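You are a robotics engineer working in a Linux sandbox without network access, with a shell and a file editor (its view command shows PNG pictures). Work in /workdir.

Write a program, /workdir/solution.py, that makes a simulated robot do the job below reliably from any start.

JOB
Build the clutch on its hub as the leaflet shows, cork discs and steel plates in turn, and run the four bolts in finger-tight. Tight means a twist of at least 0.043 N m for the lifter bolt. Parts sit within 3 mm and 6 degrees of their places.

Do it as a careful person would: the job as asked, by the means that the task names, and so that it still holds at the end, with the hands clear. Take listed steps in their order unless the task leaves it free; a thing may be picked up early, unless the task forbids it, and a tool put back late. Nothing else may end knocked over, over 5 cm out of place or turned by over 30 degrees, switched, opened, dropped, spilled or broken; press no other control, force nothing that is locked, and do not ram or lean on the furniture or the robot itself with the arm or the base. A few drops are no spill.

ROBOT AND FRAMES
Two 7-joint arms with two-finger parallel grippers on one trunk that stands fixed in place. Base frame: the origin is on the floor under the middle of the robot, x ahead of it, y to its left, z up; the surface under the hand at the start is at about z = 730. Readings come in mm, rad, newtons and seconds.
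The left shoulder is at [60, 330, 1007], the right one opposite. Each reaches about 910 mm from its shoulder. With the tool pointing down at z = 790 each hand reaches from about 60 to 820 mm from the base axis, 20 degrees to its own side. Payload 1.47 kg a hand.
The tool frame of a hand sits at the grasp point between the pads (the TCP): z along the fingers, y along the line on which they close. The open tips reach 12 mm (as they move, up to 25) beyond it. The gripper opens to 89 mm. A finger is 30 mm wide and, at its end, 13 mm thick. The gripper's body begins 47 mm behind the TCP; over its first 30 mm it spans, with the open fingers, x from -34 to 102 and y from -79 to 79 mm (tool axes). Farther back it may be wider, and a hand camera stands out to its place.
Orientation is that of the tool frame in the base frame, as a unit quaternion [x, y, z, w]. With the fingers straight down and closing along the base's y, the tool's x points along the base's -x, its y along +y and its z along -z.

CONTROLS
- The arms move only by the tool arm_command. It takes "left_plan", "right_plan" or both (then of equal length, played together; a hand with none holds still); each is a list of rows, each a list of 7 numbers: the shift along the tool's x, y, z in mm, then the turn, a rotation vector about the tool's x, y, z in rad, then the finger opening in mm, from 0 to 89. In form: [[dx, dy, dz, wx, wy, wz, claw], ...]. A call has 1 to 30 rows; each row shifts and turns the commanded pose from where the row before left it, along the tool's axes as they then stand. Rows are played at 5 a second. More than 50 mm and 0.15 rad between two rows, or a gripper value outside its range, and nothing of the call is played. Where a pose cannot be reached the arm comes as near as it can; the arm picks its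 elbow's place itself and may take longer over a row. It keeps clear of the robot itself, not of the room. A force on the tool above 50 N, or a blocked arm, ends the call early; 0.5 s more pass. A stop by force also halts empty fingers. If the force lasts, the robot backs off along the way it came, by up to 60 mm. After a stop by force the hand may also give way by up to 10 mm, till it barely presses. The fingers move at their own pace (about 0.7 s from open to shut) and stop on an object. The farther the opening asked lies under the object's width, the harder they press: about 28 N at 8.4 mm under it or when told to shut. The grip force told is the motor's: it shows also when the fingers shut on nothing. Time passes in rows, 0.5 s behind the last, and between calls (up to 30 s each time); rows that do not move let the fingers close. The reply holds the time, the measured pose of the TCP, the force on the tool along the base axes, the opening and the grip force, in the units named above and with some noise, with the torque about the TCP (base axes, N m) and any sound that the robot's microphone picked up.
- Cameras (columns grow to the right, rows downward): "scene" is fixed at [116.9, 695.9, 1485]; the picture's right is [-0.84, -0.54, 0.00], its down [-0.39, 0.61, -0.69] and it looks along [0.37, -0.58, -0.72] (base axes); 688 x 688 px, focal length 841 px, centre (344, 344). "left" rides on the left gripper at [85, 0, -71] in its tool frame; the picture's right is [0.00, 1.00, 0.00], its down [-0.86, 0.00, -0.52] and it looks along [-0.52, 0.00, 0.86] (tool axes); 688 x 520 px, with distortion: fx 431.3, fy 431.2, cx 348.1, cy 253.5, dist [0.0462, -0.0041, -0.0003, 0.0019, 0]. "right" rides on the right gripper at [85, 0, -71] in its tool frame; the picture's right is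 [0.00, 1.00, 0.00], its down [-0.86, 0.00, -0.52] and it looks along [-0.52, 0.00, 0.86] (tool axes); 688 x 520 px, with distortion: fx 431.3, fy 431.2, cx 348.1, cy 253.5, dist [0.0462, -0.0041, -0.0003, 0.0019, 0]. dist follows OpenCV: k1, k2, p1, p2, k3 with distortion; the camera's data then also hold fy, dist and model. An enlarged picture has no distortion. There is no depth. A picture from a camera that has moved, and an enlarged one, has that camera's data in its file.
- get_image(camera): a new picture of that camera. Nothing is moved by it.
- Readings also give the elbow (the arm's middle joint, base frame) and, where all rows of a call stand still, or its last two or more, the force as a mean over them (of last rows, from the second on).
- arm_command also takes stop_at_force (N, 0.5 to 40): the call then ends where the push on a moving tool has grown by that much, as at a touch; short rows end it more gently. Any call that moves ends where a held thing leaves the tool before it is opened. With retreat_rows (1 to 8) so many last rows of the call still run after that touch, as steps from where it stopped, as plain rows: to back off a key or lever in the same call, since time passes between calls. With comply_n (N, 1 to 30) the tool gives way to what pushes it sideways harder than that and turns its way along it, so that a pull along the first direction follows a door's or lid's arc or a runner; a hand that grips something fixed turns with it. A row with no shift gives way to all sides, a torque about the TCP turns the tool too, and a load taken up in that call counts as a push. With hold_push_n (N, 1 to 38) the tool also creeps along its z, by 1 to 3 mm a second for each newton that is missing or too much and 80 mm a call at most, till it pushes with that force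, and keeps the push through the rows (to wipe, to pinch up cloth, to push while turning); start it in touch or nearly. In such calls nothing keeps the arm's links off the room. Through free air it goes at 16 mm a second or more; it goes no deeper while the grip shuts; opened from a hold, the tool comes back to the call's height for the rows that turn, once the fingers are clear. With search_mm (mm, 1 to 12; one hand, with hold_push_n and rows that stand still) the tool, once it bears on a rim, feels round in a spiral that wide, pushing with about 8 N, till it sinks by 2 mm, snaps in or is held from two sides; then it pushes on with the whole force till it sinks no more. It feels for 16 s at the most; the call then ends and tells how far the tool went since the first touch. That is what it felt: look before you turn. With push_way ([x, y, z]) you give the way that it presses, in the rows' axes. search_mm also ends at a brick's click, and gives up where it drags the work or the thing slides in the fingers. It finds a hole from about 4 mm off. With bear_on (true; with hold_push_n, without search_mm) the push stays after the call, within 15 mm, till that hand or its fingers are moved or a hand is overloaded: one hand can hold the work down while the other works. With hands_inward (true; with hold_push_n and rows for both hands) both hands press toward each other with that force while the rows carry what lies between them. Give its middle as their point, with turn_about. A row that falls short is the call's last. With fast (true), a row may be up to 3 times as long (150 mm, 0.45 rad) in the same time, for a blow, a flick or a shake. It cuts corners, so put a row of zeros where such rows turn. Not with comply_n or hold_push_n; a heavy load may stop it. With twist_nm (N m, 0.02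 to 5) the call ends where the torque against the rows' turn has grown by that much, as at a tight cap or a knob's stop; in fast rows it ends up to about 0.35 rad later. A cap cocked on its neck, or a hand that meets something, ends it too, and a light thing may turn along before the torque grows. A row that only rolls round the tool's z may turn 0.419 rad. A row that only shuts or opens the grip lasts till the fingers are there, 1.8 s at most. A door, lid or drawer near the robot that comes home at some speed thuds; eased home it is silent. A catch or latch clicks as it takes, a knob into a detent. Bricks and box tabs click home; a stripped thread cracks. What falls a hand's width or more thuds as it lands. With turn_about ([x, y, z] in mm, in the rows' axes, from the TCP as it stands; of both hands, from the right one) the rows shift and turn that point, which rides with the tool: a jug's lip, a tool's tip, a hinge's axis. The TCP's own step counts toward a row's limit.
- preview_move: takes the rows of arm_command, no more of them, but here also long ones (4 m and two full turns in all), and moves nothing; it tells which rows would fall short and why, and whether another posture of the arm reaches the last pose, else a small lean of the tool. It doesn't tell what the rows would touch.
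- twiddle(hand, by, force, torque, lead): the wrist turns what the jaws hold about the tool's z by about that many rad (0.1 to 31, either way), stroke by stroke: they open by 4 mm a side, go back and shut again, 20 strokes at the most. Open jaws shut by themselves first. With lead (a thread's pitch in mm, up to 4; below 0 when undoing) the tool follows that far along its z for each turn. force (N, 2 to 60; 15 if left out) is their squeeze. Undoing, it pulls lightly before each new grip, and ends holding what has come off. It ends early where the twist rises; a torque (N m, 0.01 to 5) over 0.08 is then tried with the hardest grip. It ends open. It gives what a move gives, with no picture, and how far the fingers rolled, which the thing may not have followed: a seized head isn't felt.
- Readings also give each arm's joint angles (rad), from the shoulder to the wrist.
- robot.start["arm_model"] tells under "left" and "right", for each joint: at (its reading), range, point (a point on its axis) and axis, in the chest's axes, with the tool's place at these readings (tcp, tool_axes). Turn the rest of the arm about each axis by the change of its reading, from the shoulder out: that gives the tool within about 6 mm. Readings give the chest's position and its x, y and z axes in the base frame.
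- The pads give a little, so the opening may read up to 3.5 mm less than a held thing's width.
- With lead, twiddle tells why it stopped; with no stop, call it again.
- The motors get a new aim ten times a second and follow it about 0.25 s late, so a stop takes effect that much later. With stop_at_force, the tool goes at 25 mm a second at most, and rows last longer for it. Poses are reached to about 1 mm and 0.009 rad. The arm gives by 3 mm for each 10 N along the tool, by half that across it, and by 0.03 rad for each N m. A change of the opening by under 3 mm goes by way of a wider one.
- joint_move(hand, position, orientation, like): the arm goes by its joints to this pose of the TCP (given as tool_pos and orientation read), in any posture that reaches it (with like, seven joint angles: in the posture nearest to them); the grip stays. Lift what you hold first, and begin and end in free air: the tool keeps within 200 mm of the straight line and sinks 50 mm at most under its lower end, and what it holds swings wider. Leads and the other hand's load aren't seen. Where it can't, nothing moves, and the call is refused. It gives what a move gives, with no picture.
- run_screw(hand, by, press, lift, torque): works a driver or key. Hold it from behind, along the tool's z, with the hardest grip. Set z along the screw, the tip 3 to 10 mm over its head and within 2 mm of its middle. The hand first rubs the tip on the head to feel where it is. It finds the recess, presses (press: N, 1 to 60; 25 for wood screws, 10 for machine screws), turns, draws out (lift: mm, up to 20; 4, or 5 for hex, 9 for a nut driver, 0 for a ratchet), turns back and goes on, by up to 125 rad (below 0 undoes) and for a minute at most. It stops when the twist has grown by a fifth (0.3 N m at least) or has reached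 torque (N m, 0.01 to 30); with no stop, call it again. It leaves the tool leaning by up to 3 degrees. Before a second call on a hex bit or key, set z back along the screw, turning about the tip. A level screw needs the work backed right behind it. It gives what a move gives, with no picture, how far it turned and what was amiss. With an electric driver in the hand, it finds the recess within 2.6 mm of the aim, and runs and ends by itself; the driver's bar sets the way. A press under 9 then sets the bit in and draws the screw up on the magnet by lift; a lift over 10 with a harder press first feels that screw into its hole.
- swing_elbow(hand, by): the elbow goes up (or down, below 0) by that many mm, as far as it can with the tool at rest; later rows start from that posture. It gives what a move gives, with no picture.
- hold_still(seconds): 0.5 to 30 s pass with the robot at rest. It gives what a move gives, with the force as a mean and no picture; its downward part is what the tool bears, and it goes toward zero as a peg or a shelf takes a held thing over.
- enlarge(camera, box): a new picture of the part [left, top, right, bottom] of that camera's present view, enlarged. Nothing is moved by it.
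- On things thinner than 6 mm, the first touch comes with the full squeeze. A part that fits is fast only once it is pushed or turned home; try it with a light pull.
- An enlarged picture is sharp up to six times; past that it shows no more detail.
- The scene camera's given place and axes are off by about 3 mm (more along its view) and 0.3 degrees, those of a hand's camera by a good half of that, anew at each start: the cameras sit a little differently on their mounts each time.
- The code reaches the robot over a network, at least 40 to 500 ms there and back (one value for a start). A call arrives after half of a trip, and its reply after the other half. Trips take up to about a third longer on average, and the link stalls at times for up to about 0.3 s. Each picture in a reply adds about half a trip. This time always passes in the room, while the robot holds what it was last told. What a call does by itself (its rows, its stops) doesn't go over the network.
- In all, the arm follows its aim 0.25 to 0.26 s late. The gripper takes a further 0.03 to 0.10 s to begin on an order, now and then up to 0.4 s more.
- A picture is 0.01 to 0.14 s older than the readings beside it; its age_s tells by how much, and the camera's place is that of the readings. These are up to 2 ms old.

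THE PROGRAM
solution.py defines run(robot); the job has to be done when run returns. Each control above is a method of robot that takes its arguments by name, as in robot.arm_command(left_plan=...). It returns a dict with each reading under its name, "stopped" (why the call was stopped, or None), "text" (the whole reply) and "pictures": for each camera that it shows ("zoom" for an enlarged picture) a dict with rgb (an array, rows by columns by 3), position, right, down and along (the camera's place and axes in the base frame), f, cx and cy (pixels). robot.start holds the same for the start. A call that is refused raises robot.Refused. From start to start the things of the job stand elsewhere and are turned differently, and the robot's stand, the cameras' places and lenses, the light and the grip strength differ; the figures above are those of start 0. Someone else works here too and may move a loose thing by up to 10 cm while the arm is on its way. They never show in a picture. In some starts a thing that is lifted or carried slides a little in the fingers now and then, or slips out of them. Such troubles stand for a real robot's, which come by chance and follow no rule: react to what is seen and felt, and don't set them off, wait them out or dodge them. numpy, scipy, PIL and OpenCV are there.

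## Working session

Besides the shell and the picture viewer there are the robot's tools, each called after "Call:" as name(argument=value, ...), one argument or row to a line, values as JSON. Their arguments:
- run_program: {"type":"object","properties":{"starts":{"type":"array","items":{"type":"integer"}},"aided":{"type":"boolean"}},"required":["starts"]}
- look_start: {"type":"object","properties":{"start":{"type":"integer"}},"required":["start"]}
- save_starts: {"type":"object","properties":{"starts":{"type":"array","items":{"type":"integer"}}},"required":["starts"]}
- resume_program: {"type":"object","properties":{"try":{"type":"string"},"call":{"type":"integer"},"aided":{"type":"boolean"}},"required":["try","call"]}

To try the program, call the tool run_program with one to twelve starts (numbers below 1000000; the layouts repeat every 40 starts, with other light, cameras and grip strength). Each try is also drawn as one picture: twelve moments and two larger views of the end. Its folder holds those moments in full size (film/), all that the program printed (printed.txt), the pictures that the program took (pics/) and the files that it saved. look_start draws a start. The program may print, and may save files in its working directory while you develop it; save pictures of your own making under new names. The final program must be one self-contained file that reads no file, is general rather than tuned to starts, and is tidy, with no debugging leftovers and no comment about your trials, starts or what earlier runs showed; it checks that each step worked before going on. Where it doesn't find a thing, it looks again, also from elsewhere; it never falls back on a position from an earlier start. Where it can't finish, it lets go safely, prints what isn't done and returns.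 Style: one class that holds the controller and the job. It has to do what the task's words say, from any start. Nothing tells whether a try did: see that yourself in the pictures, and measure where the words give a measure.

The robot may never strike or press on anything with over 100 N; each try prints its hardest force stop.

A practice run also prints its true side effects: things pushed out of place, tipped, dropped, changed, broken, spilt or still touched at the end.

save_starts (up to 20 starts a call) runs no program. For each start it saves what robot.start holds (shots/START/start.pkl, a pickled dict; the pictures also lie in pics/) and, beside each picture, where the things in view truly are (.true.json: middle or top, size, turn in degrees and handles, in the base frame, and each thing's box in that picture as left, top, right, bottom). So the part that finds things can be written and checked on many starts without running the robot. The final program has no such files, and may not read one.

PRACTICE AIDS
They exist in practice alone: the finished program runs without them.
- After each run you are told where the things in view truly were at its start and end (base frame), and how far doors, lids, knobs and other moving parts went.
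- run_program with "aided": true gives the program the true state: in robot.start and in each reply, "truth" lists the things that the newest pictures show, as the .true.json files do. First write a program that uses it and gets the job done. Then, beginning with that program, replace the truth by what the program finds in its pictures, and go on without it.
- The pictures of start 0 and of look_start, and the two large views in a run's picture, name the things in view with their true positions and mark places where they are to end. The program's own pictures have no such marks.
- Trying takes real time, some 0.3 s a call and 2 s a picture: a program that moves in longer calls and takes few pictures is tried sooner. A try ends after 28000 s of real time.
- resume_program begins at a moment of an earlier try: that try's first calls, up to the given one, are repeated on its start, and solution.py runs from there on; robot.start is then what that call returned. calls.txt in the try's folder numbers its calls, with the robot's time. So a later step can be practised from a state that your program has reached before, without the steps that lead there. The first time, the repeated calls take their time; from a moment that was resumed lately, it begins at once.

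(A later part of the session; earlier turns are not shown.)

```bash
cd /workdir; cat src/a_base.py src/b_shapes.py src/c_fit.py
```

```text
"""Builds a multi-plate clutch on its hub with two arms and their hand cameras.

Lengths are in mm, angles in radians unless a name or a docstring says degrees.
A pose is a pair (position, rotation matrix).
"""
from bisect import bisect
from functools import partial
from itertools import chain, islice, product
from operator import attrgetter, itemgetter
from types import SimpleNamespace as Record

import cv2
import numpy as np
from scipy.spatial.distance import cdist
from scipy.spatial.transform import Rotation

HANDS = ("left", "right")
RINGS, ROUND, SLIM = ("cork", "steel"), ("cork", "steel", "gold"), ("spring", "bolt")
UP = np.array([0.0, 0.0, 1.0])
FINGERS_DOWN = np.diag([-1.0, 1.0, -1.0])
TABLE = 730.0
BOARD_TOP, RIB_TOP = TABLE + 6, TABLE + 13
CRUISE = TABLE + 115
HOVER = 15.0
RELEASE = 5.5
ROLL = 23.0
FINGER_TIGHT = 0.1
OVERVIEW, CLOSE_VIEW = 390.0, 250.0
LIKELY = 0.4
DRAW_BACK = 45.0
HOOK_RUN = 42.0
SLOPES = (90, 60, 45, 38, 32, 27, 23)
WORK_AREA = np.array([(-140.0, -465.0), (420.0, 520.0)])


# ---------------------------------------------------------------- geometry

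def without(things, *left_out):
    return [thing for thing in things if all(thing is not other for other in left_out)]


def other_than(hand):
    return HANDS[1 - HANDS.index(hand)]


def unit(v):
    v = np.asarray(v, float)
    return v / np.maximum(norm(v), 1e-9)[..., None]


def norm(v):
    return np.sqrt(np.einsum("...i,...i->...", v, v))


def turn(vector):
    """Rotation matrix of a rotation vector."""
    return cv2.Rodrigues(np.array(vector, float))[0]


def turn_of(matrix):
    return cv2.Rodrigues(matrix)[0].ravel()


def about_x(degrees):
    return turn([np.radians(degrees), 0, 0])


def about_y(degrees):
    return turn([0, np.radians(degrees), 0])


def about_z(degrees):
    return turn([0, 0, np.radians(degrees)])


def swing(start, end):
    """The shortest rotation that takes one direction to another."""
    axis = np.cross(unit(start), unit(end))
    if norm(axis) < 1e-9:
        axis = np.cross(unit(start), [0.6, 0.8, 0.0]) * 1e-8
    return turn(unit(axis * 1e6) * np.arctan2(norm(axis), unit(start) @ unit(end)))


def degrees_between(a, b):
    return np.degrees(np.arccos(np.clip(unit(a) @ unit(b), -1, 1)))


def wrap(value, period=360.0):
    return (value + period / 2) % period - period / 2


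def heading(v):
    """Degrees from the x axis to a vector, seen from above."""
    return np.degrees(np.arctan2(v[1], v[0]))


def spoke(degrees):
    a = np.radians(degrees)
    return np.stack([np.cos(a), np.sin(a), 0 * a], -1)


def to_world(pose, points):
    return np.asarray(points, float) @ pose[1].T + pose[0]


def to_local(pose, points):
    return (np.asarray(points, float) - pose[0]) @ pose[1]


def compose(outer, inner):
    return to_world(outer, inner[0]), outer[1] @ inner[1]


def inverse(pose):
    return -pose[1].T @ pose[0], pose[1].T


# ------------------------------------------------------------------ shapes
# A shape has its origin under its middle and z along its axis. It is a set of
# edge points (place, tangent, normal of the wall, +1 for an upper edge or -1
# for a lower one, 1 if the edge looks the same at any turn about z) and a set
# of tubes (x, y, inner radius, outer radius, bottom, top) that hide edges.

def arc(radius, degrees, centre=(0, 0), hole=False):
    """Points of a circle at the given angles, with the normals of its wall."""
    way = spoke(np.asarray(degrees, float).ravel())
    return way * radius + [*centre, 0], -way if hole else way


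def circle(radius, count, centre=(0, 0), hole=False):
    return arc(radius, (np.arange(count) + 0.5) * 360 / count, centre, hole)


def repeated(points, normals, count, first=0.0):
    turns = [about_z(first + 360 / count * k) for k in range(count)]
    flat = [np.c_[np.array(a, float), np.zeros(len(a))] for a in (points, normals)]
    return tuple(np.vstack([a @ t.T for t in turns]) for a in flat)


def edge(contour, z, side=1, is_round=False):
    points, normals = contour
    tags = np.tile([side, is_round], (len(points), 1))
    return np.c_[points + z * UP, np.cross(UP, normals), normals, tags]


def wall(contour, bottom, top, is_round=False):
    return np.vstack([edge(contour, top, 1, is_round), edge(contour, bottom, -1, is_round)])


def shape(edges, tubes, period, flanks=()):
    tubes = np.array(tubes, float)
    return Record(edges=np.vstack(edges), tubes=tubes, period=period, flanks=flanks,
                  radius=(norm(tubes[:, :2]) + tubes[:, 3]).max(), height=tubes[:, 5].max())


def twelfths(*offsets):
    return np.add.outer(np.arange(12) * 30.0, offsets)


def teeth(root, tip, width):
    """Tips and flanks of twelve square teeth."""
    way, half, middle = np.sign(tip - root), width / 2, (root + tip) / 2
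    return repeated([(tip, -half / 2), (tip, half / 2), (middle, -half), (middle, half)],
                    [(way, 0), (way, 0), (0, -1), (0, 1)], 12)


def star_rim():
    half = np.array([(20.4, 5), (22.2, 9), (23.2, 14.3), (22.5, 18.7)])
    slant = spoke(np.array([-25.0, -21, 0, 22]))[:, :2]
    return repeated([(19, 0), *half, (21.1, 21.1), *half[:, ::-1]],
                    [(1, 0), *slant, (0.707, 0.707), *slant[:, ::-1]], 4)


def hub_shape():
    sides = ([(58.6, y) for y in range(-60, 61, 15)], [(x, 68.4) for x in range(-48, 49, 16)])
    edges = [wall(circle(51.8, 60), FLANGE_TOP - 4, FLANGE_TOP, True),
             edge(circle(36.1, 48), DRUM_TOP, 1, True),
             edge(circle(34.2, 48, hole=True), DRUM_TOP, 1, True),
             edge(repeated(sides[0], [(1, 0)] * len(sides[0]), 2), 0),
             edge(repeated(sides[1], [(0, 1)] * len(sides[1]), 2), 0)]
    edges += [edge(circle(3.15, 12, p, hole=True), POST_TOP) for p in POSTS]
    posts = [(*p, 0, 5, 30, POST_TOP) for p in POSTS]
    tubes = [(0, 0, 0, 51.8, FLANGE_TOP - 4, FLANGE_TOP), (0, 0, 34.2, 36.1, FLANGE_TOP, DRUM_TOP),
             (0, 0, 34.2, 39, FLANGE_TOP, DRUM_TOP - 6), (0, 0, 0, COLUMN, 0, FLANGE_TOP),
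             *[(*screw, 0, 7.5, 0, 5.5) for screw in SCREWS]]
    return shape(edges, tubes + posts, 180, [(*p, 5, DRUM_TOP + 2, POST_TOP - 2) for p in POSTS])


def bolt_shape():
    corners = [[*(5.77 * spoke(angle) + z * UP), *UP, *spoke(angle + slant), 0, 0]
               for angle in np.arange(30.0, 360, 60) for z, slant in ((15.5, -25), (16.7, 25), (17.9, -25), (19.1, 25))]
    edges = [edge(circle(4.45, 16), 21, 1, True), wall(circle(7, 28), 13, 14.15, True),
             edge(circle(2.8, 14), 0.9, -1, True), corners,
             edge(repeated([(5, -1.73), (5, 0), (5, 1.73)], [(1, 0)] * 3, 6), 20.4)]
    return shape(edges, [(0, 0, 0, 3, 0, 13), (0, 0, 0, 7, 13, 14.15), (0, 0, 0, 5.2, 14.15, 20.4)], 60,
                 [(0, 0, 2.8, 1, 12)])


def coil(turns=5.5, end=0.9, rise=2.05, radius=6.8, low=1.08):
    """The middle of a spring's wire; the coils at its ends lie closer."""
    along = np.linspace(0, turns, int(turns * 64))
    heights = np.interp(along, [0, end, turns - end, turns], [low, low + rise, 22 - low - rise, 22 - low])
    return radius * spoke(360 * along) + heights[:, None] * UP


COIL, WIRE = coil(), 1.06
POST = 14.85
POSTS = [(POST, POST), (-POST, -POST), (-POST, POST), (POST, -POST)]
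SCREWS = list(product((-48, 48), (-58, 58)))
COLUMN, FLANGE, CORK_TEETH = 25.0, 51.8, 57.0
FLANGE_TOP, DRUM_TOP, POST_TOP = 26.0, 51.8, 71.6
BASE_SIZE, BASE_TOP, BOLT_SEAT, SHANK = np.array([58.6, 68.4]), TABLE + 8, 61.7, 6.0
STEPS = [*[(RINGS[k % 2], (0, 0, FLANGE_TOP - 0.2 + 2.22 * k)) for k in range(7)], ("gold", (0, 0, 41.8)),
         *[("spring", (*post, 46.0)) for post in POSTS], ("star", (0, 0, 68.2)), *[("bolt", (*post, 68.0)) for post in POSTS]]
LAST_CORK = 6
STEEL_WEIGHT = 0.42
NAMES = {"cork": "cork disc", "steel": "steel plate", "gold": "pressure plate", "spring": "spring",
         "star": "star plate", "bolt": "bolt"}
SHAPES = {
    "hub": hub_shape(),
    "posts": shape([edge(circle(3.15, 24, p, hole=True), POST_TOP) for p in POSTS],
                   [(*p, 0, 5, 30, POST_TOP) for p in POSTS], 90),
    "cork": shape([edge(arc(50.7, twelfths(3.5, 11, 19, 26.5)), 3, 1, True),
                   edge(circle(40.7, 48, hole=True), 3, 1, True),
                   edge(circle(40.05, 48, hole=True), 2.1, 1, True),
                   edge(circle(40.05, 48, hole=True), 0.7, -1, True),
                   edge(teeth(52, 57, 11.2), 2.3)],
                  [(0, 0, 40.1, 51, 0, 3)], 30),
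    "steel": shape([wall(circle(51.1, 72), 0, 2, True),
                    wall(arc(40.2, twelfths(8, 15, 22), hole=True), 0, 2, True),
                    edge(teeth(40.2, 37.3, 6.2), 2)],
                   [(0, 0, 40.2, 51.1, 0, 2)], 30),
    "gold": shape([edge(circle(51.5, 60), 13.4, 1, True), edge(circle(52.9, 60), 12, 1, True),
                   edge(circle(52.9, 60), 1, -1, True),
                   edge(circle(29.7, 40, hole=True), 12.6, 1, True),
                   edge(circle(11.3, 20, hole=True), 3.4, 1, True),
                   *[edge(circle(5.5, 12, p, hole=True), 3.4) for p in POSTS]],
                  [(0, 0, 29.3, 53, 0, 12.4), (0, 0, 11.3, 30, 0, 3.4)], 90),
    "star": shape([wall(star_rim(), 0.4, 4.7),
                   edge(circle(10.45, 28), 7.5, 1, True), edge(circle(7, 20), 7.5, 1, True),
                   *[edge(circle(5.5, 12, p, hole=True), 5) for p in POSTS]],
                  [(0, 0, 5, 13, 0, 7.7), *[(*p, 5.5, 8.5, 0, 5) for p in POSTS]], 90),
    "spring": shape([wall(circle(6.85, 24), 1.8, 20.2, True)], [(0, 0, 5.7, 8, 0, 22)], 360),
    "bolt": bolt_shape(),
}


# ------------------------------------------------------ pictures and fitting

def make_view(picture):
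    """A picture without distortion, with the pose of its camera."""
    u, _, v = np.linalg.svd(np.array([picture["right"], picture["down"], picture["along"]]).T)
    rgb = np.asarray(picture["rgb"])
    return Record(rgb=rgb, pose=(np.array(picture["position"], float), u @ v), focal=picture["f"],
                  centre=np.array([picture["cx"], picture["cy"]]) - 0.5, blurred={},
                  free=np.ones(rgb.shape[:2], np.uint8))


def project(view, points):
    local = to_local(view.pose, points)
    return view.centre + view.focal * local[..., :2] / np.maximum(local[..., 2:], 1.0)


def on_level(view, pixels, z):
    """Where the rays through these pixels meet the height z."""
    flat = (np.asarray(pixels, float) - view.centre) / view.focal
    rays = np.concatenate([flat, np.ones_like(flat[..., :1])], -1) @ view.pose[1].T
    return view.pose[0] + rays * ((z - view.pose[0][2]) / np.minimum(rays[..., 2], -1e-3))[..., None]


def sample(image, pixels, border=cv2.BORDER_REPLICATE):
    grid = np.asarray(pixels, np.float32)
    rows = grid.reshape(-1, grid.shape[-2] if grid.ndim > 2 else 1, 2)
    values = cv2.remap(image, rows, None, cv2.INTER_LINEAR, borderMode=border)
    return values.reshape(grid.shape[:-1] + image.shape[2:])


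def in_sight(view, points):
    """Which points fall inside the picture and beside the fingers."""
    return sample(view.free, project(view, points), cv2.BORDER_CONSTANT) > 0


def log_image(view, blur=0.8):
    if blur not in view.blurred:
        smooth = cv2.GaussianBlur(view.rgb.astype(np.float32), (0, 0), blur)
        view.blurred[blur] = np.log(smooth + 25)
    return view.blurred[blur]


def behind_tubes(points, eye, tubes, skin=0.3):
    """Which points the tubes hide from the eye; a negative skin fattens the tubes."""
    way = eye - points
    x, y, inner, outer, bottom, top = tubes.T[..., None]
    rise = np.where(abs(way[:, 2]) < 1e-6, 1e-6, way[:, 2])
    ends = np.clip((np.array([bottom + skin, top - skin]) - points[:, 2]) / rise, 0, 1)
    first, last = ends.min(0), ends.max(0)
    start, flat = points[:, 0] - x + 1j * (points[:, 1] - y), way[:, 0] + 1j * way[:, 1] + 1e-6
    near, *far = (abs(start + t * flat) for t in (np.clip(-(start / flat).real, first, last), first, last))
    return ((last > first) & (near < outer - skin) & (np.maximum(*far) > inner + skin)).any(0)


def behind_things(points, view, things, skin=-0.8):
    hidden, centre = np.zeros(len(points), bool), points.mean(0)
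    sight, size = unit(view.pose[0] - centre), norm(points - centre).max()
    for thing in things:
        model, offset = SHAPES[thing.kind], thing.pose[0] - centre
        if norm(offset - sight * (offset @ sight)) < size + np.hypot(model.radius, model.height):
            hidden |= behind_tubes(to_local(thing.pose, points), to_local(thing.pose, view.pose[0]), model.tubes, skin)
    return hidden


def spring_envelope(eye):
    """The outline of a spring at any twist: its end coils and the flanks between them."""
    ends = SHAPES["spring"].edges
    sight, sideways = unit(eye - ends[:, :3]), unit(np.cross(ends[:, 3:6], eye - ends[:, :3]))
    sideways *= WIRE * np.sign(sideways[:, 2:] * ends[:, 9:10] + 1e-9)
    facing = sight[:, 2] * ends[:, 9]
    rims = np.c_[ends[:, :3] + sideways, ends[:, 3:6]][(facing > 0) | ((sight * ends[:, 6:9]).sum(1) > 0)]
    bore = np.c_[ends[:, :3] - sideways, ends[:, 3:6]][facing > 0.45]
    flanks = flank_lines(eye, 0, 0, 7.85, 2, 20) if norm(unit(eye - 11 * UP)[:2]) > 0.3 else rims[:0]
    return np.vstack([rims, bore, flanks])


def spring_coils(eye):
    """Both sides of a spring's wire, where no other coil hides them."""
    middles, tangents = COIL[2::4], np.gradient(COIL, axis=0)[2::4]
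    sideways = WIRE * unit(np.cross(tangents, eye - middles))
    points = np.vstack([middles + sideways, middles - sideways])
    sight = unit(eye - points)
    ahead = sight @ COIL.T - (sight * points).sum(1)[:, None]
    apart = (COIL ** 2).sum(1) - 2 * points @ COIL.T + (points ** 2).sum(1)[:, None] - ahead ** 2
    hidden = ((apart < (0.95 * WIRE) ** 2) & (ahead > 0)).any(1)
    return np.c_[points, np.tile(unit(tangents), (2, 1))][~hidden]


def flank_lines(eye, x, y, radius, bottom, top):
    across = unit(np.cross(UP, eye - [x, y, 0])) * radius
    axis = np.outer(np.arange(bottom, top + 0.1, 1.0 if radius < 4 else 1.5), UP) + [x, y, 0]
    return np.c_[np.vstack([axis - across, axis + across]), np.tile(UP, (2 * len(axis), 1))]


def outline(view, kind, pose, covers=(), round_only=False):
    """Places and tangents of the edges of a shape that the view shows."""
    model = SHAPES[kind]
    eye = to_local(pose, view.pose[0])
    if kind == "spring":
        edges = spring_envelope(eye) if round_only else spring_coils(eye)
    else:
        edges = model.edges[model.edges[:, 10] > 0] if round_only else model.edges
        sight = unit(eye - edges[:, :3])
        edges = edges[(sight[:, 2] * edges[:, 9] > 0) | ((sight * edges[:, 6:9]).sum(1) > 0.1), :6]
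        edges = np.vstack([edges] + [flank_lines(eye, *flank) for flank in model.flanks
                                     if abs(unit(eye - [*flank[:2], flank[4]])[2]) < 0.96])
        edges = edges[~behind_tubes(edges[:, :3], eye, model.tubes)]
    points, tangents = to_world(pose, edges[:, :3]), edges[:, 3:] @ pose[1].T
    if not len(points):
        return points, tangents
    seen = in_sight(view, points) & ~behind_things(points, view, covers)
    return points[seen], tangents[seen]


def edge_frames(view, points, tangents, origin):
    """Pixels, their normals, and how far each moves along its normal as the pose changes."""
    pixels = project(view, points)
    along = unit(project(view, points + 0.1 * tangents) - pixels)
    normals = np.c_[along[:, 1], -along[:, 0]]
    depth = to_local(view.pose, points)[:, 2:]
    slope = np.c_[view.focal * normals, -((pixels - view.centre) * normals).sum(1)] / depth
    slope = slope @ view.pose[1].T
    return pixels, normals, np.c_[slope, np.cross(points - origin, slope)]


def edge_profiles(view, pixels, normals, reach, step):
    """Offsets along the normals, and the contrast found at each."""
    count = int(np.ceil(reach / step)) + 1
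    offsets = np.arange(-count, count + 1) * step
    blur = 0.8 if step < 1.1 else 1.6 if step < 2.2 else 3.0
    values = sample(log_image(view, blur), pixels[:, None] + offsets[:, None] * normals[:, None])
    return offsets[1:-1], norm(values[:, 2:] - values[:, :-2]) * (blur + 0.5) / step


def edge_worth(contrast):
    return contrast ** 2 / (contrast ** 2 + 0.15 ** 2)


def nearest_edges(view, pixels, normals, reach):
    """Offset of the best edge near each pixel, and how much it can be trusted."""
    step = max(0.5, reach / 8)
    offsets, contrast = edge_profiles(view, pixels, normals, reach * 1.3, step)
    before, here, after = contrast[:, :-2], contrast[:, 1:-1], contrast[:, 2:]
    peaks = here * (here >= before) * (here >= after)
    best = (np.sqrt(peaks) * np.exp(-(offsets[1:-1] / reach) ** 2)).argmax(1)
    rows = np.arange(len(best))
    before, here, after = before[rows, best], here[rows, best], after[rows, best]
    shift = np.clip(0.5 * (before - after) / (before - 2 * here + after - 1e-6), -0.5, 0.5)
    return offsets[1 + best] + shift * step, edge_worth(peaks[rows, best])


def moved(pose, change):
    return pose[0] + change[:3], turn(change[3:]) @ pose[1]


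def change_between(start, end):
    return np.r_[end[0] - start[0], turn_of(end[1] @ start[1].T)]


def spread(across, upward, tilt, twist):
    """Covariance of a pose from deviations in mm and degrees."""
    return np.diag(np.r_[across, across, upward, np.radians([tilt, tilt, twist])] ** 2)


def pixels_per_mm(view, point):
    return view.focal / max(to_local(view.pose, point)[2], 20.0)


def camera_doubt(view, thing):
    """How far a camera that is not quite where it should be may misplace a thing."""
    error = 0.6 + 0.005 * norm(view.pose[0] - thing.pose[0])
    return spread(error, error, 1.2, 1.2)


def search_pose(view, kind, pose, doubt, covers, round_only):
    """Random search, coarse to fine, for the pose whose edges lie on the most contrast."""
    random = np.random.default_rng(0)
    root = np.linalg.cholesky(doubt)
    for scale in (1.0, 0.4, 0.15):
        points, tangents = outline(view, kind, pose, covers, round_only)
        if len(points) < 12:
            break
        pixels, normals, slopes = edge_frames(view, points, tangents, pose[0])
        slopes = slopes @ root * scale
        reach = min(3 * norm(slopes).max(), 120)
        if reach < 2.5:
            break
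        step = max(0.7, reach / 22)
        offsets, contrast = edge_profiles(view, pixels, normals, reach, step)
        worth = edge_worth(contrast) + 0.25 * np.minimum(contrast, 1)
        worth[:, [0, -1]] = 0
        grid = np.mgrid[-3:3:41j, -3:3:41j].reshape(2, -1).T @ np.linalg.svd(slopes, False)[2][:2]
        trials, rows = np.vstack([grid, random.normal(size=(2000, 6))]), np.arange(len(points))
        for jitter in (0.3, 0.18, 0.1, 0.05, 0):
            columns = np.rint((trials @ slopes.T - offsets[0]) / step).astype(int)
            scores = worth[rows, np.clip(columns, 0, len(offsets) - 1)].mean(1)
            elite = trials[np.argsort(0.004 * (trials ** 2).sum(1) - scores)[:25]]
            trials = np.vstack([elite, np.repeat(elite, 24, 0) + jitter * random.normal(size=(600, 6))])
        pose = moved(pose, root @ elite[0] * scale)
    return pose


def share_met(view, pixels, normals, met):
    """The share of edges that the picture shows running the right way, in the direction where it is least."""
    ways = 1.2 * np.stack([normals, normals[:, ::-1] * [1, -1]], 1)
    across, along = norm(sample(log_image(view, 1.6), pixels[:, None] + ways)
                         - sample(log_image(view, 1.6), pixels[:, None] - ways)).T
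    met = met * np.exp(-(np.arctan2(along, across) / 0.6) ** 4)
    shares = np.linalg.solve(normals.T @ normals + 1e-3 * np.eye(2), normals.T @ (normals * met[:, None]))
    return np.linalg.eigvals(shares).real.min() * min(1, len(met) / 30)


def thread_in(view, centre, axis, length, width):
    """Points of a patch along an axis, and how clearly the ripple of a bolt's thread shows round each."""
    along, across = np.meshgrid(np.arange(-length, length, 0.2), np.arange(-width, width, 0.2))
    patch = centre + along[..., None] * axis + across[..., None] * unit(np.cross(axis, view.pose[0] - centre))
    light = cv2.blur(sample(log_image(view), project(view, patch)).mean(-1), (1, 4))
    ripple = np.tanh((light - cv2.blur(light, (5, 1))) / 0.012)[..., None]
    phases = 2 * np.pi * along[..., None] * np.linspace(0.88, 1.18, 6)
    waves = (cv2.blur(ripple * wave(phases), (41, 1), borderType=cv2.BORDER_CONSTANT) for wave in (np.cos, np.sin))
    return patch, cv2.blur(np.hypot(*waves).max(-1), (9, 17))


def thread_credit(view, pose):
    """What a bolt's fit gains if its thread shows where the shank should be."""
    strength = thread_in(view, to_world(pose, SHANK * UP), pose[1][:, 2], 6, 2)[1]
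    return np.clip(2 * (strength[10, 30] - 0.28), 0, 0.25)


def ring_by_colour(view, pose, covers):
    """Whether the ring that a view shows at a pose is of cork or of steel."""
    band = to_world(pose, circle(45.7, 60)[0] + 2.5 * UP)
    red, green, _ = sample(log_image(view), project(view, band)).T
    shown = in_sight(view, band) & ~behind_things(band, view, covers)
    return "cork" if (shown * np.sign(red - green - 0.17)).sum() > 0 else "steel"


def polish_pose(view, kind, pose, prior, doubt, covers, round_only=False):
    """Robust least squares on the nearest edges; the score is the share of edges that are met."""
    weight = np.linalg.inv(doubt)
    fine = 0.5 + 0.12 * pixels_per_mm(view, pose[0])
    for reach in fine * np.array([3.0, 2.2, 1.6, 1.6]):
        points, tangents = outline(view, kind, pose, covers, round_only)
        if len(points) < 12:
            return Record(kind=kind, pose=pose, doubt=doubt, score=0.0, proof=0.0)
        pixels, normals, slopes = edge_frames(view, points, tangents, pose[0])
        offsets, trust = nearest_edges(view, pixels, normals, reach)
        change, strayed = np.zeros(6), change_between(prior, pose)
        for _ in range(4):
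            misses = offsets - slopes @ change
            weights = trust / (1 + (misses / (0.4 * reach)) ** 2) ** 2 / (1.5 * fine) ** 2
            system = slopes.T @ (slopes * weights[:, None]) + weight
            change = np.linalg.solve(system, slopes.T @ (weights * offsets) - weight @ strayed)
        pose = moved(pose, change)
    met = trust * np.exp(-0.5 * (misses / fine) ** 2) * (kind not in RINGS or kind == ring_by_colour(view, pose, covers))
    credit = thread_credit(view, pose) if kind == "bolt" else 0
    return Record(kind=kind, pose=pose, doubt=np.linalg.inv(system), score=credit + met.sum() / max(len(met), 30),
                  proof=credit + share_met(view, pixels + offsets[:, None] * normals, normals, met))


def best_twist(view, kind, pose, covers):
    """The turn about a shape's own axis at which its edges fit best."""
    period = SHAPES[kind].period
    reach = 1 + 0.6 * pixels_per_mm(view, pose[0])
    best = (-1.0, pose)
    for angle in np.arange(24) * period / 24 - period / 2:
        trial = (pose[0], pose[1] @ about_z(angle))
        points, tangents = outline(view, kind, trial, covers)
        if len(points) >= 12:
            offsets, trust = nearest_edges(view, *edge_frames(view, points, tangents, pose[0])[:2], reach)
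            score = (trust * np.exp(-(offsets / reach) ** 2)).mean()
            if score > best[0]:
                best = (score, trial)
    return best[1]


def fit(view, kind, pose, doubt, covers=(), any_twist=False):
    """The thing of this kind that the view shows near a pose."""
    found = search_pose(view, kind, pose, doubt, covers, any_twist)
    if any_twist:
        rough = polish_pose(view, kind, found, pose, doubt, covers, True)
        if rough.score < 0.6 * LIKELY:
            return rough
        twisted = best_twist(view, kind, rough.pose, covers)
        pose = (pose[0], pose[1] @ rough.pose[1].T @ twisted[1])
        found = search_pose(view, kind, twisted, 2 * rough.doubt + spread(0.4, 0.6, 1, 1), covers, False)
    return polish_pose(view, kind, found, pose, doubt, covers)


def convincing(found, extra=0.0):
    """Whether a fit is good enough; a bolt has so few edges that it has to prove more."""
    return found.score > LIKELY + extra and (found.kind != "bolt" or found.proof > 0.3 + extra)
```

```bash
cd /workdir; cat src/d_hand.py src/e_room.py
```

```text
# ------------------------------------------------------------- hand and arm

CAMERA_WAY = unit([-0.5175, 0, 0.8557])
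MOUNT = (np.array([85.0, 0, -71]), np.array([[0, 1, 0], np.cross(CAMERA_WAY, [0, 1, 0]), CAMERA_WAY]).T)
FRAME = np.array([688, 520])
LENS_FOCAL, LENS_CENTRE = 431.3, np.array([348.1, 253.5])
WIDE_OPEN = 89.0


def tip_reach(opening):
    """How far the finger tips stand beyond the tool's origin."""
    return np.sqrt(52.7 ** 2 - (opening / 2 - 9.5) ** 2) - 27.3


def hand_boxes(opening, shut=None):
    """Boxes (low corner, high corner) that the hand fills as it shuts; in its tool frame, fingers first."""
    shut = opening if shut is None else shut
    half, tip = opening / 2, max(tip_reach(opening), tip_reach(shut))
    finger = [((-15.5, shut / 2, tip - 57), (15.5, half + 9.5, tip)),
              ((-15.5, shut / 2, tip - 57), (15.5, half + 12.8, tip - 4)),
              ((-16, half, -95), (16, 44 + 0.82 * half, tip - 35 - half / 2))]
    mirrored = [((x0, -y1, z0), (x1, -y0, z1)) for (x0, y0, z0), (x1, y1, z1) in finger]
    body = [((-38, -52, -160), (38, 52, -46)), ((30, -16, -102), (109, 16, -60)),
            ((-58, -25, -122), (-30, 25, -80)), ((-48, -48, -290), (48, 48, -160))]
    return np.array([box for pair in zip(finger, mirrored) for box in pair] + body, float)


def box_corners(boxes):
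    return np.stack([boxes[..., corner, [0, 1, 2]] for corner in product((0, 1), repeat=3)], -2)


def finger_outline(opening):
    """Places and tangents of the fingers' outline as the hand camera sees it."""
    half, tip = opening / 2, tip_reach(opening)
    rows = []
    for side in (-1, 1):
        rows += [(x, side * half, tip - 1.2, 1, 0, 0) for x in np.arange(-10, 10.1, 1.5)]
        rows += [(-15, side * half, tip - z, 0, 0, 1) for z in np.arange(6, 26, 1.5)]
        rows += [(16, side * (half + 6.8), tip - z, 0, 0, 1) for z in np.arange(5, 17, 1.5)]
        rows += [(15.03, side * (half + y), tip - 1.38, 0, 1, 0) for y in np.arange(3, 6.1, 0.4)]
    rows = np.array(rows)
    return rows[:, :3], rows[:, 3:]


def mount_from_fingers(views, opening):
    """The pose of a hand camera in its tool frame that puts the fingers where these views show them."""
    points, tangents = finger_outline(opening)
    shift = np.zeros(3)
    for search in (2.5, 0.5, 0):
        found = []
        for view in views:
            view.pose = (MOUNT[0] + shift, MOUNT[1])
            seen = in_sight(view, points)
            pixels, normals, slopes = edge_frames(view, points[seen], tangents[seen], 0)
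            found.append((view, pixels, normals, -slopes[:, :3]))
        slopes = np.vstack([item[3] for item in found])
        if search:
            reach = 9 * search * norm(slopes).max() / 3
            profiles = [edge_profiles(*item[:3], reach, reach / 40) for item in found]
            offsets, worth = profiles[0][0], np.minimum(np.vstack([p[1] for p in profiles]), 1)
            trials = np.random.default_rng(0).normal(size=(20000, 3)) * search
            columns = np.rint((trials @ slopes.T - offsets[0]) / (reach / 40)).astype(int)
            scores = worth[np.arange(len(worth)), np.clip(columns, 0, len(offsets) - 1)].mean(1)
            shift = shift + trials[scores.argmax()]
        else:
            offsets, trust = np.hstack([nearest_edges(*item[:3], 4.0) for item in found])
            shift = shift + np.linalg.lstsq(slopes * trust[:, None], offsets * trust, rcond=None)[0]
    return MOUNT[0] + shift, MOUNT[1]


def arm_chain(model, angles):
    """Points and axes of the joints, and the tool's pose, for these joint angles."""
    origin, axes = model.chest, np.eye(3)
    points, ways = [], []
    for way, point, angle in zip(model.axes, model.points, angles - model.at):
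        points.append(axes @ point + origin)
        ways.append(axes @ way)
        step = turn(way * angle)
        origin, axes = origin + axes @ (point - step @ point), axes @ step
    return np.array(points), np.array(ways), compose((origin, axes), model.tool)


def arm_angles(model, pose, lean=0.0):
    """Joint angles for a tool pose with the elbow up and leaning inward by so many mm, or None."""
    wrist = pose[0] - 247 * pose[1][:, 2] - model.shoulder
    if norm(wrist) > 720:
        return None
    bearing = heading(wrist)
    inward = spoke(bearing + 90) * model.side
    angles = np.array([model.side * np.radians(bearing), 0.2, 0, 1.7, 0, 1.5, 0])
    left = arm_chain(model, angles)[2][1].T @ pose[1]
    angles[6] = model.side * np.arctan2(left[1, 0] - left[0, 1], left[0, 0] + left[1, 1])
    for leaning in (False, True) if lean else (False,):
        for _ in range(30):
            points, ways, tool = arm_chain(model, angles)
            if leaning:
                row = np.r_[np.cross(ways[:3], points[3] - points[:3]) @ inward, 0, 0, 0, 0]
                off = lean - (points[3] - model.shoulder) @ inward
            else:
                row, off = np.eye(7)[2] * 200, -200 * angles[2]
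            miss = np.r_[pose[0] - tool[0], 200 * turn_of(pose[1] @ tool[1].T), off]
            if norm(miss) < 0.05:
                break
            slopes = np.vstack([np.cross(ways, tool[0] - points).T, 200 * ways.T, row])
            step = np.linalg.solve(slopes.T @ slopes + 9 * np.eye(7), slopes.T @ miss)
            angles = angles + step * min(1, 0.4 / abs(step).max())
    angles[6] = wrap(angles[6], 2 * np.pi)
    inside = (angles > model.limits[:, 0] + 0.1) & (angles < model.limits[:, 1] - 0.1)
    return angles if norm(miss[:6]) < 0.3 and inside.all() and angles[3] > 0.6 else None


def forearm_edge(points, ways):
    """The least y of the right forearm, whose motor stands out sideways at the elbow."""
    along = unit(points[4] - points[3])
    return min((points[3] - 120 * ways[3])[1] - 32, (points[3] + 100 * along - 100 * ways[3])[1] - 45)


# ------------------------------------------------------------ room and grips
# Obstacles are rows of x, y, z and a radius.

def surface(model):
    """Points spread over a shape, a few mm apart."""
    points = [model.edges[:, :3]]
    for x, y, inner, outer, bottom, top in model.tubes:
        for radius in np.linspace(inner, outer, int((outer - inner) / 6) + 2):
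            levels = int((top - bottom) / 6) + 2 if radius in (inner, outer) else 2
            ring = circle(radius, max(6, int(radius * 1.8)), (x, y))[0]
            points += [ring + z * UP for z in np.linspace(bottom, top, levels)]
    points = np.vstack(points)
    return points[np.unique(np.rint(points / [2, 2, 1]), axis=0, return_index=True)[1]]


SURFACES = {kind: surface(model) for kind, model in SHAPES.items()}
BASE_PLATE = np.mgrid[-56:57:4, -66:67:4, -3:-2].reshape(3, -1).T


def skin(thing):
    return to_world(thing.pose, SURFACES[thing.kind])


def middle(thing):
    return to_world(thing.pose, UP * SHAPES[thing.kind].height / 2)


def balls(points, radius):
    return np.c_[points, np.full(len(points), radius)]


def box_gaps(boxes, points, radii):
    """For each box, how far the nearest ball is from it; below zero if one is inside."""
    low, high = np.float32(boxes.transpose(1, 2, 0)[..., None])
    coordinates = np.ascontiguousarray(points.T[:, None], np.float32)
    outside = np.maximum(low - coordinates, coordinates - high)
    return (np.sqrt((np.maximum(outside, 0) ** 2).sum(0)) + np.minimum(outside.max(0), 0) - radii).min(1, initial=99.0)


def ball_gap(first, second):
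    if not len(first) or not len(second):
        return 99.0
    return (cdist(first[:, :3], second[:, :3]) - first[:, 3:] - second[:, 3]).min()


def arm_balls(points):
    """Balls that fill an arm from the elbow to the wrist."""
    return balls(np.vstack([np.linspace(points[3], points[4], 7), np.linspace(points[4], points[6], 3)[1:]]), 55)


def poses_between(start, end, step):
    """Poses along a straight line, both ends included, at most a step apart."""
    change = change_between(start, end)
    count = int(max(1, np.ceil(norm(change[:3]) / step), np.ceil(norm(change[3:]) / 0.12)))
    return [moved(start, change * k / count) for k in range(count + 1)]


def hand_axes(yaw, lean):
    """Tool axes; a positive lean raises the camera, and at yaw 180 the camera is ahead."""
    return about_z(yaw) @ about_y(lean) @ FINGERS_DOWN


def make_grip(thing, frame, yaw, lean, point, below, width, cost, across=None, play=7.0, squeeze=9.0, least=None):
    """A grip on a point, with the fingers reaching so far below it along the frame's z.

    The point lies so far across the pads from their middle; left out, it lies over their lowest corner.
    """
    axes, slant = frame @ hand_axes(yaw, lean), np.radians(abs(lean))
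    if across is None:
        across = np.sign(lean) * min(below / (2 * np.sin(slant) + 1e-9) - 16, 0)
        back = (below - (16 - abs(across)) * np.sin(slant)) / np.cos(slant)
    else:
        back = below * np.cos(slant)
    pose = (point - axes @ [across, 0, tip_reach(width) - back], axes)
    return Record(local=compose(inverse(thing.pose), pose), way=frame[:, 2], width=width, cost=cost,
                  opening=width + play, claw=width - squeeze,
                  point=to_local(thing.pose, point), below=below, least=below - 1.2 if least is None else least,
                  floored=False, widest=width + 1.3)


def rim_grips(thing):
    """Pinches across the rim of a disc or plate, with upright fingers or with their corners.

    The farther the fingers reach past the rim, the surer the grip; the last resort is to feel for what lies under it.
    """
    cork, half = thing.kind == "cork", SHAPES[thing.kind].height / 2
    outer = CORK_TEETH if cork else 51.1
    for lean, reach, cost in ((0, 3, 0), (30, 5, 3), (45, 5, 3), (0, 1.7, 3), (45, 2.7, 6), (0, -0.5, 7), (30, -0.5, 12)):
        inner, least = 40.1 if lean else 37.3, max(-0.8, reach - 1.2 - 0.5 * thing.failures)
        for angle, side in product(range(15 if lean and not cork else 0, 360, 30), (-90, 90)):
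            point = to_world(thing.pose, spoke(float(angle)) * (inner + outer) / 2 + half * UP)
            grip = make_grip(thing, thing.pose[1], angle + side, lean, point, half + reach, outer - inner, cost,
                             None if lean else 0, squeeze=7.5, least=half + least)
            grip.floored, grip.widest = reach < 0, outer - 36
            yield grip


def plate_grips(thing):
    """Pinches across the raised rim of the pressure plate."""
    for angle, side, (rank, lean) in product(range(0, 360, 15), (-90, 90), enumerate((30, 45))):
        point = to_world(thing.pose, spoke(float(angle)) * 41 + 9.5 * UP)
        yield make_grip(thing, thing.pose[1], angle + side, lean, point, 4.0, 23.7, rank, least=1.5)


def star_grips(thing):
    """Grips over two sides of the star plate, two opposite lobes or two neighbours, reaching past it where they can."""
    ways = [(0, 46.4, 0, 0, 0), *((0, 46.6, lean, np.sign(lean) * POST, 8) for lean in (30, 45, 55, -20)),
            *((45, 59.6, lean, 0, cost) for lean, cost in ((0, 1), (15, 4), (-15, 5), (30, 5), (45, 6), (55, 8)))]
    for yaw, (aside, width, lean, off, cost), (below, rank) in product(range(0, 360, 90), ways, ((4.2, 0), (2.6, 1))):
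        point = to_world(thing.pose, off * spoke(float(yaw)) + 2.5 * UP)
        yield make_grip(thing, thing.pose[1], yaw + aside, lean, point, below, width, cost + rank, play=8, least=1.7)


def standing_grips(thing):
    """Grips on the upper end of a spring or bolt that stands: its coils, the flats of its head or its shank."""
    head_up = thing.kind == "bolt" and thing.pose[1][2, 2] > 0
    if thing.kind == "spring":
        point, below, width, leans = middle(thing) + 5 * UP, 7, 16, ((30, 0), (15, 1), (42, 2), (0, 3))
    elif head_up:
        point, below, width, leans = to_world(thing.pose, 18.5 * UP), 3.5, 10.5, ((15, 0), (0, 1), (30, 1), (42, 3))
    else:
        point, below, width, leans = to_world(thing.pose, 3.5 * UP), 5, 5.8, ((0, 0), (35, 1), (45, 1))
    frame = thing.pose[1] if head_up else np.eye(3)
    for yaw in range(0, 360, 15):
        askew = head_up * abs(wrap(yaw - 30, 60)) / 15
        for lean, cost in leans:
            yield make_grip(thing, frame, yaw, lean, point, below, width, cost + askew, play=9)
        for lean, across in ((0, -10), (0, 10), (-10, -10), (10, 10)):
            yield make_grip(thing, frame, yaw, lean, point, min(below, 4.5), width, 4 + askew, across, play=9)


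def lying_grips(thing):
    """Grips across a spring or bolt that lies or leans, or on its ends; those from far behind let it be stood up."""
    spring = thing.kind == "spring"
    for way in thing.pose[1][:, 2] * [[1], [-1]]:
        point, width = (middle(thing) + 3.5 * way, 16) if spring else (to_world(thing.pose, 13.6 * UP), 13.5)
        for lean, across, cost in ((60, None, 0.5), (52, None, 0.5), (45, None, 1.5), (35, None, 2), (20, None, 1),
                                   (-20, None, 2), (0, 0, 0), (0, -9, 1), (0, 9, 1), (10, 10, 2), (-10, -10, 2)):
            yield make_grip(thing, np.eye(3), heading(way), lean, point, 5, width, cost, across, play=9.5, least=1)
        for lean, across in ((0, 0), (0, -10), (0, 10), (10, 10), (-10, -10)) if not stands(thing) else ():
            yield make_grip(thing, np.eye(3), heading(way) + 90, lean, middle(thing), 4, 21.5, 4, across, play=9, least=2)


def stands(thing, degrees=37):
    return abs(thing.pose[1][2, 2]) > np.cos(np.radians(degrees))


def grips_on(thing):
    makers = {"cork": rim_grips, "steel": rim_grips, "gold": plate_grips, "star": star_grips}
    if thing.kind in makers:
        return list(makers[thing.kind](thing))
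    return [*standing_grips(thing)] * int(stands(thing)) + [*lying_grips(thing)] * (not stands(thing, 10))


def as_load(thing, tool, width):
    """A thing as it sits in a hand; a spring's axis is taken to point toward the hand."""
    held = compose(inverse(tool), thing.pose)
    if thing.kind == "spring" and held[1][2, 2] > 0:
        held = compose(held, (SHAPES["spring"].height * UP, about_y(180)))
    return Record(kind=thing.kind, held=held, width=width)


def tipping(kind, axes):
    """The rotation vector that takes a part with these axes to the nearest way in which it can rest."""
    tilt = degrees_between(axes[:, 2], UP)
    rests = {"spring": (0, 90, 180), "bolt": (0, 72)}.get(kind, (0,))
    return unit(np.cross(UP, axes[:, 2])) * np.radians(min((rest - tilt for rest in rests), key=abs))


def over_base(hub, point, margin=0.0):
    return (abs(to_local(hub.pose, point)[:2]) < BASE_SIZE + margin).all()


def clear_run(thing, way, obstacles, floor):
    """How far a thing has to be pushed one way till it stands free, or None if it meets something first."""
    points, centre = skin(thing), middle(thing)
    radius = norm((points - centre)[:, :2]).max()
    above = obstacles[obstacles[:, 2] + obstacles[:, 3] > floor + 3.5]
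    beside = above[above[:, 2] - above[:, 3] < floor + 15]
    lengths = np.arange(0.0, 84, 4)
    free, passing = ((cdist((centre + np.outer(lengths, way))[:, :2], group[:, :2]) - group[:, 3]).min(1, initial=99.0)
                     for group in (above, beside))
    unhindered = np.minimum.accumulate(passing) > min(radius - 2, 6, passing[0] - 0.5)
    return min(lengths[unhindered & (lengths > 12) & (free > radius + 1.5)], default=None)


def shoves_for(thing, obstacles, hub):
    """Pushes with the side of one slanting finger of the open hand, or of both fingers shut.

    The finger lands a little way out, goes in behind the thing till its tip is past the middle, and moves sideways.
    """
    points, centre = skin(thing), middle(thing)
    on_base = over_base(hub, centre)
    floor = BASE_TOP if on_base else points[:, 2].min()
    for angle in range(0, 360, 10):
        way = spoke(float(angle))
        length = clear_run(thing, way, obstacles, floor)
        if length is None:
            continue
        drops = on_base and not over_base(hub, centre + length * way, -3)
        behind = centre - way * (((centre - points) @ way).max() + 20.5)
        level = BASE_TOP if over_base(hub, behind, 15) else floor
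        for side, flip, bite, (rank, slope) in product((-90, 90), (-1, 1), (10, 8, 6, 4, 2), enumerate(SLOPES)):
            ahead, slant, opening = spoke(angle + side + 0.0), np.radians(slope), WIDE_OPEN * (slope < 50)
            along = ahead * np.cos(slant) - UP * np.sin(slant)
            axes = np.c_[flip * way, np.cross(along, flip * way), along]
            tip = np.r_[(behind + bite * ahead)[:2], level + 1 + max([9.5, 12.8] * np.cos([slant]) - [0, 4] * np.sin([slant]))]
            start = (tip - axes @ [0, -np.sign(axes[2, 1]) * opening / 2, tip_reach(opening)], axes)
            cost = (length / 25 + 0.3 * rank + 1.5 * (slope < 25) + 0.15 * (9 - bite) ** 2 + 3 * max(0, -way[0])
                    + 1.5 * drops + 4 * (level > points[:, 2].max() - 4))
            yield Record(start=start, inward=12 * ahead * (slope < 40), bite=bite, way=way, length=length + 6,
                         opening=opening, cost=cost)


def stops_of(shove):
    """Poses along a shove: the push first, then the ways in and out."""
    (position, axes), push = shove.start, shove.length * shove.way
    offsets = [*np.linspace(0 * push, push, 7), *(end - shove.inward - back * axes[:, 2]
                                                  for end in (push, 0 * push) for back in (0, 20, DRAW_BACK))]
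    return [(position + offset, axes) for offset in offsets]


def rake_paths(thing, hub):
    """Paths for a level cork disc: down beside the hub, in under the flange, round the column past a thing, and out."""
    bearing, inside, outside = heading(middle(thing) - hub.pose[0]), COLUMN + CORK_TEETH + 2.5, 2 * CORK_TEETH + 4
    for first, sense in product((-62, -98), (1, -1)):
        stops = [(outside, first, 50), (outside, first, 9), *((inside, angle, 9) for angle in range(first, 23, 6)),
                 (outside, 18, 9), (outside, 18, 50)]
        yield np.array([hub.pose[0] + radius * spoke(bearing + sense * angle) + z * UP for radius, angle, z in stops])


def is_swept(thing, path):
    return cdist(path[:, :2], skin(thing)[:, :2]).min() < CORK_TEETH + 8
```

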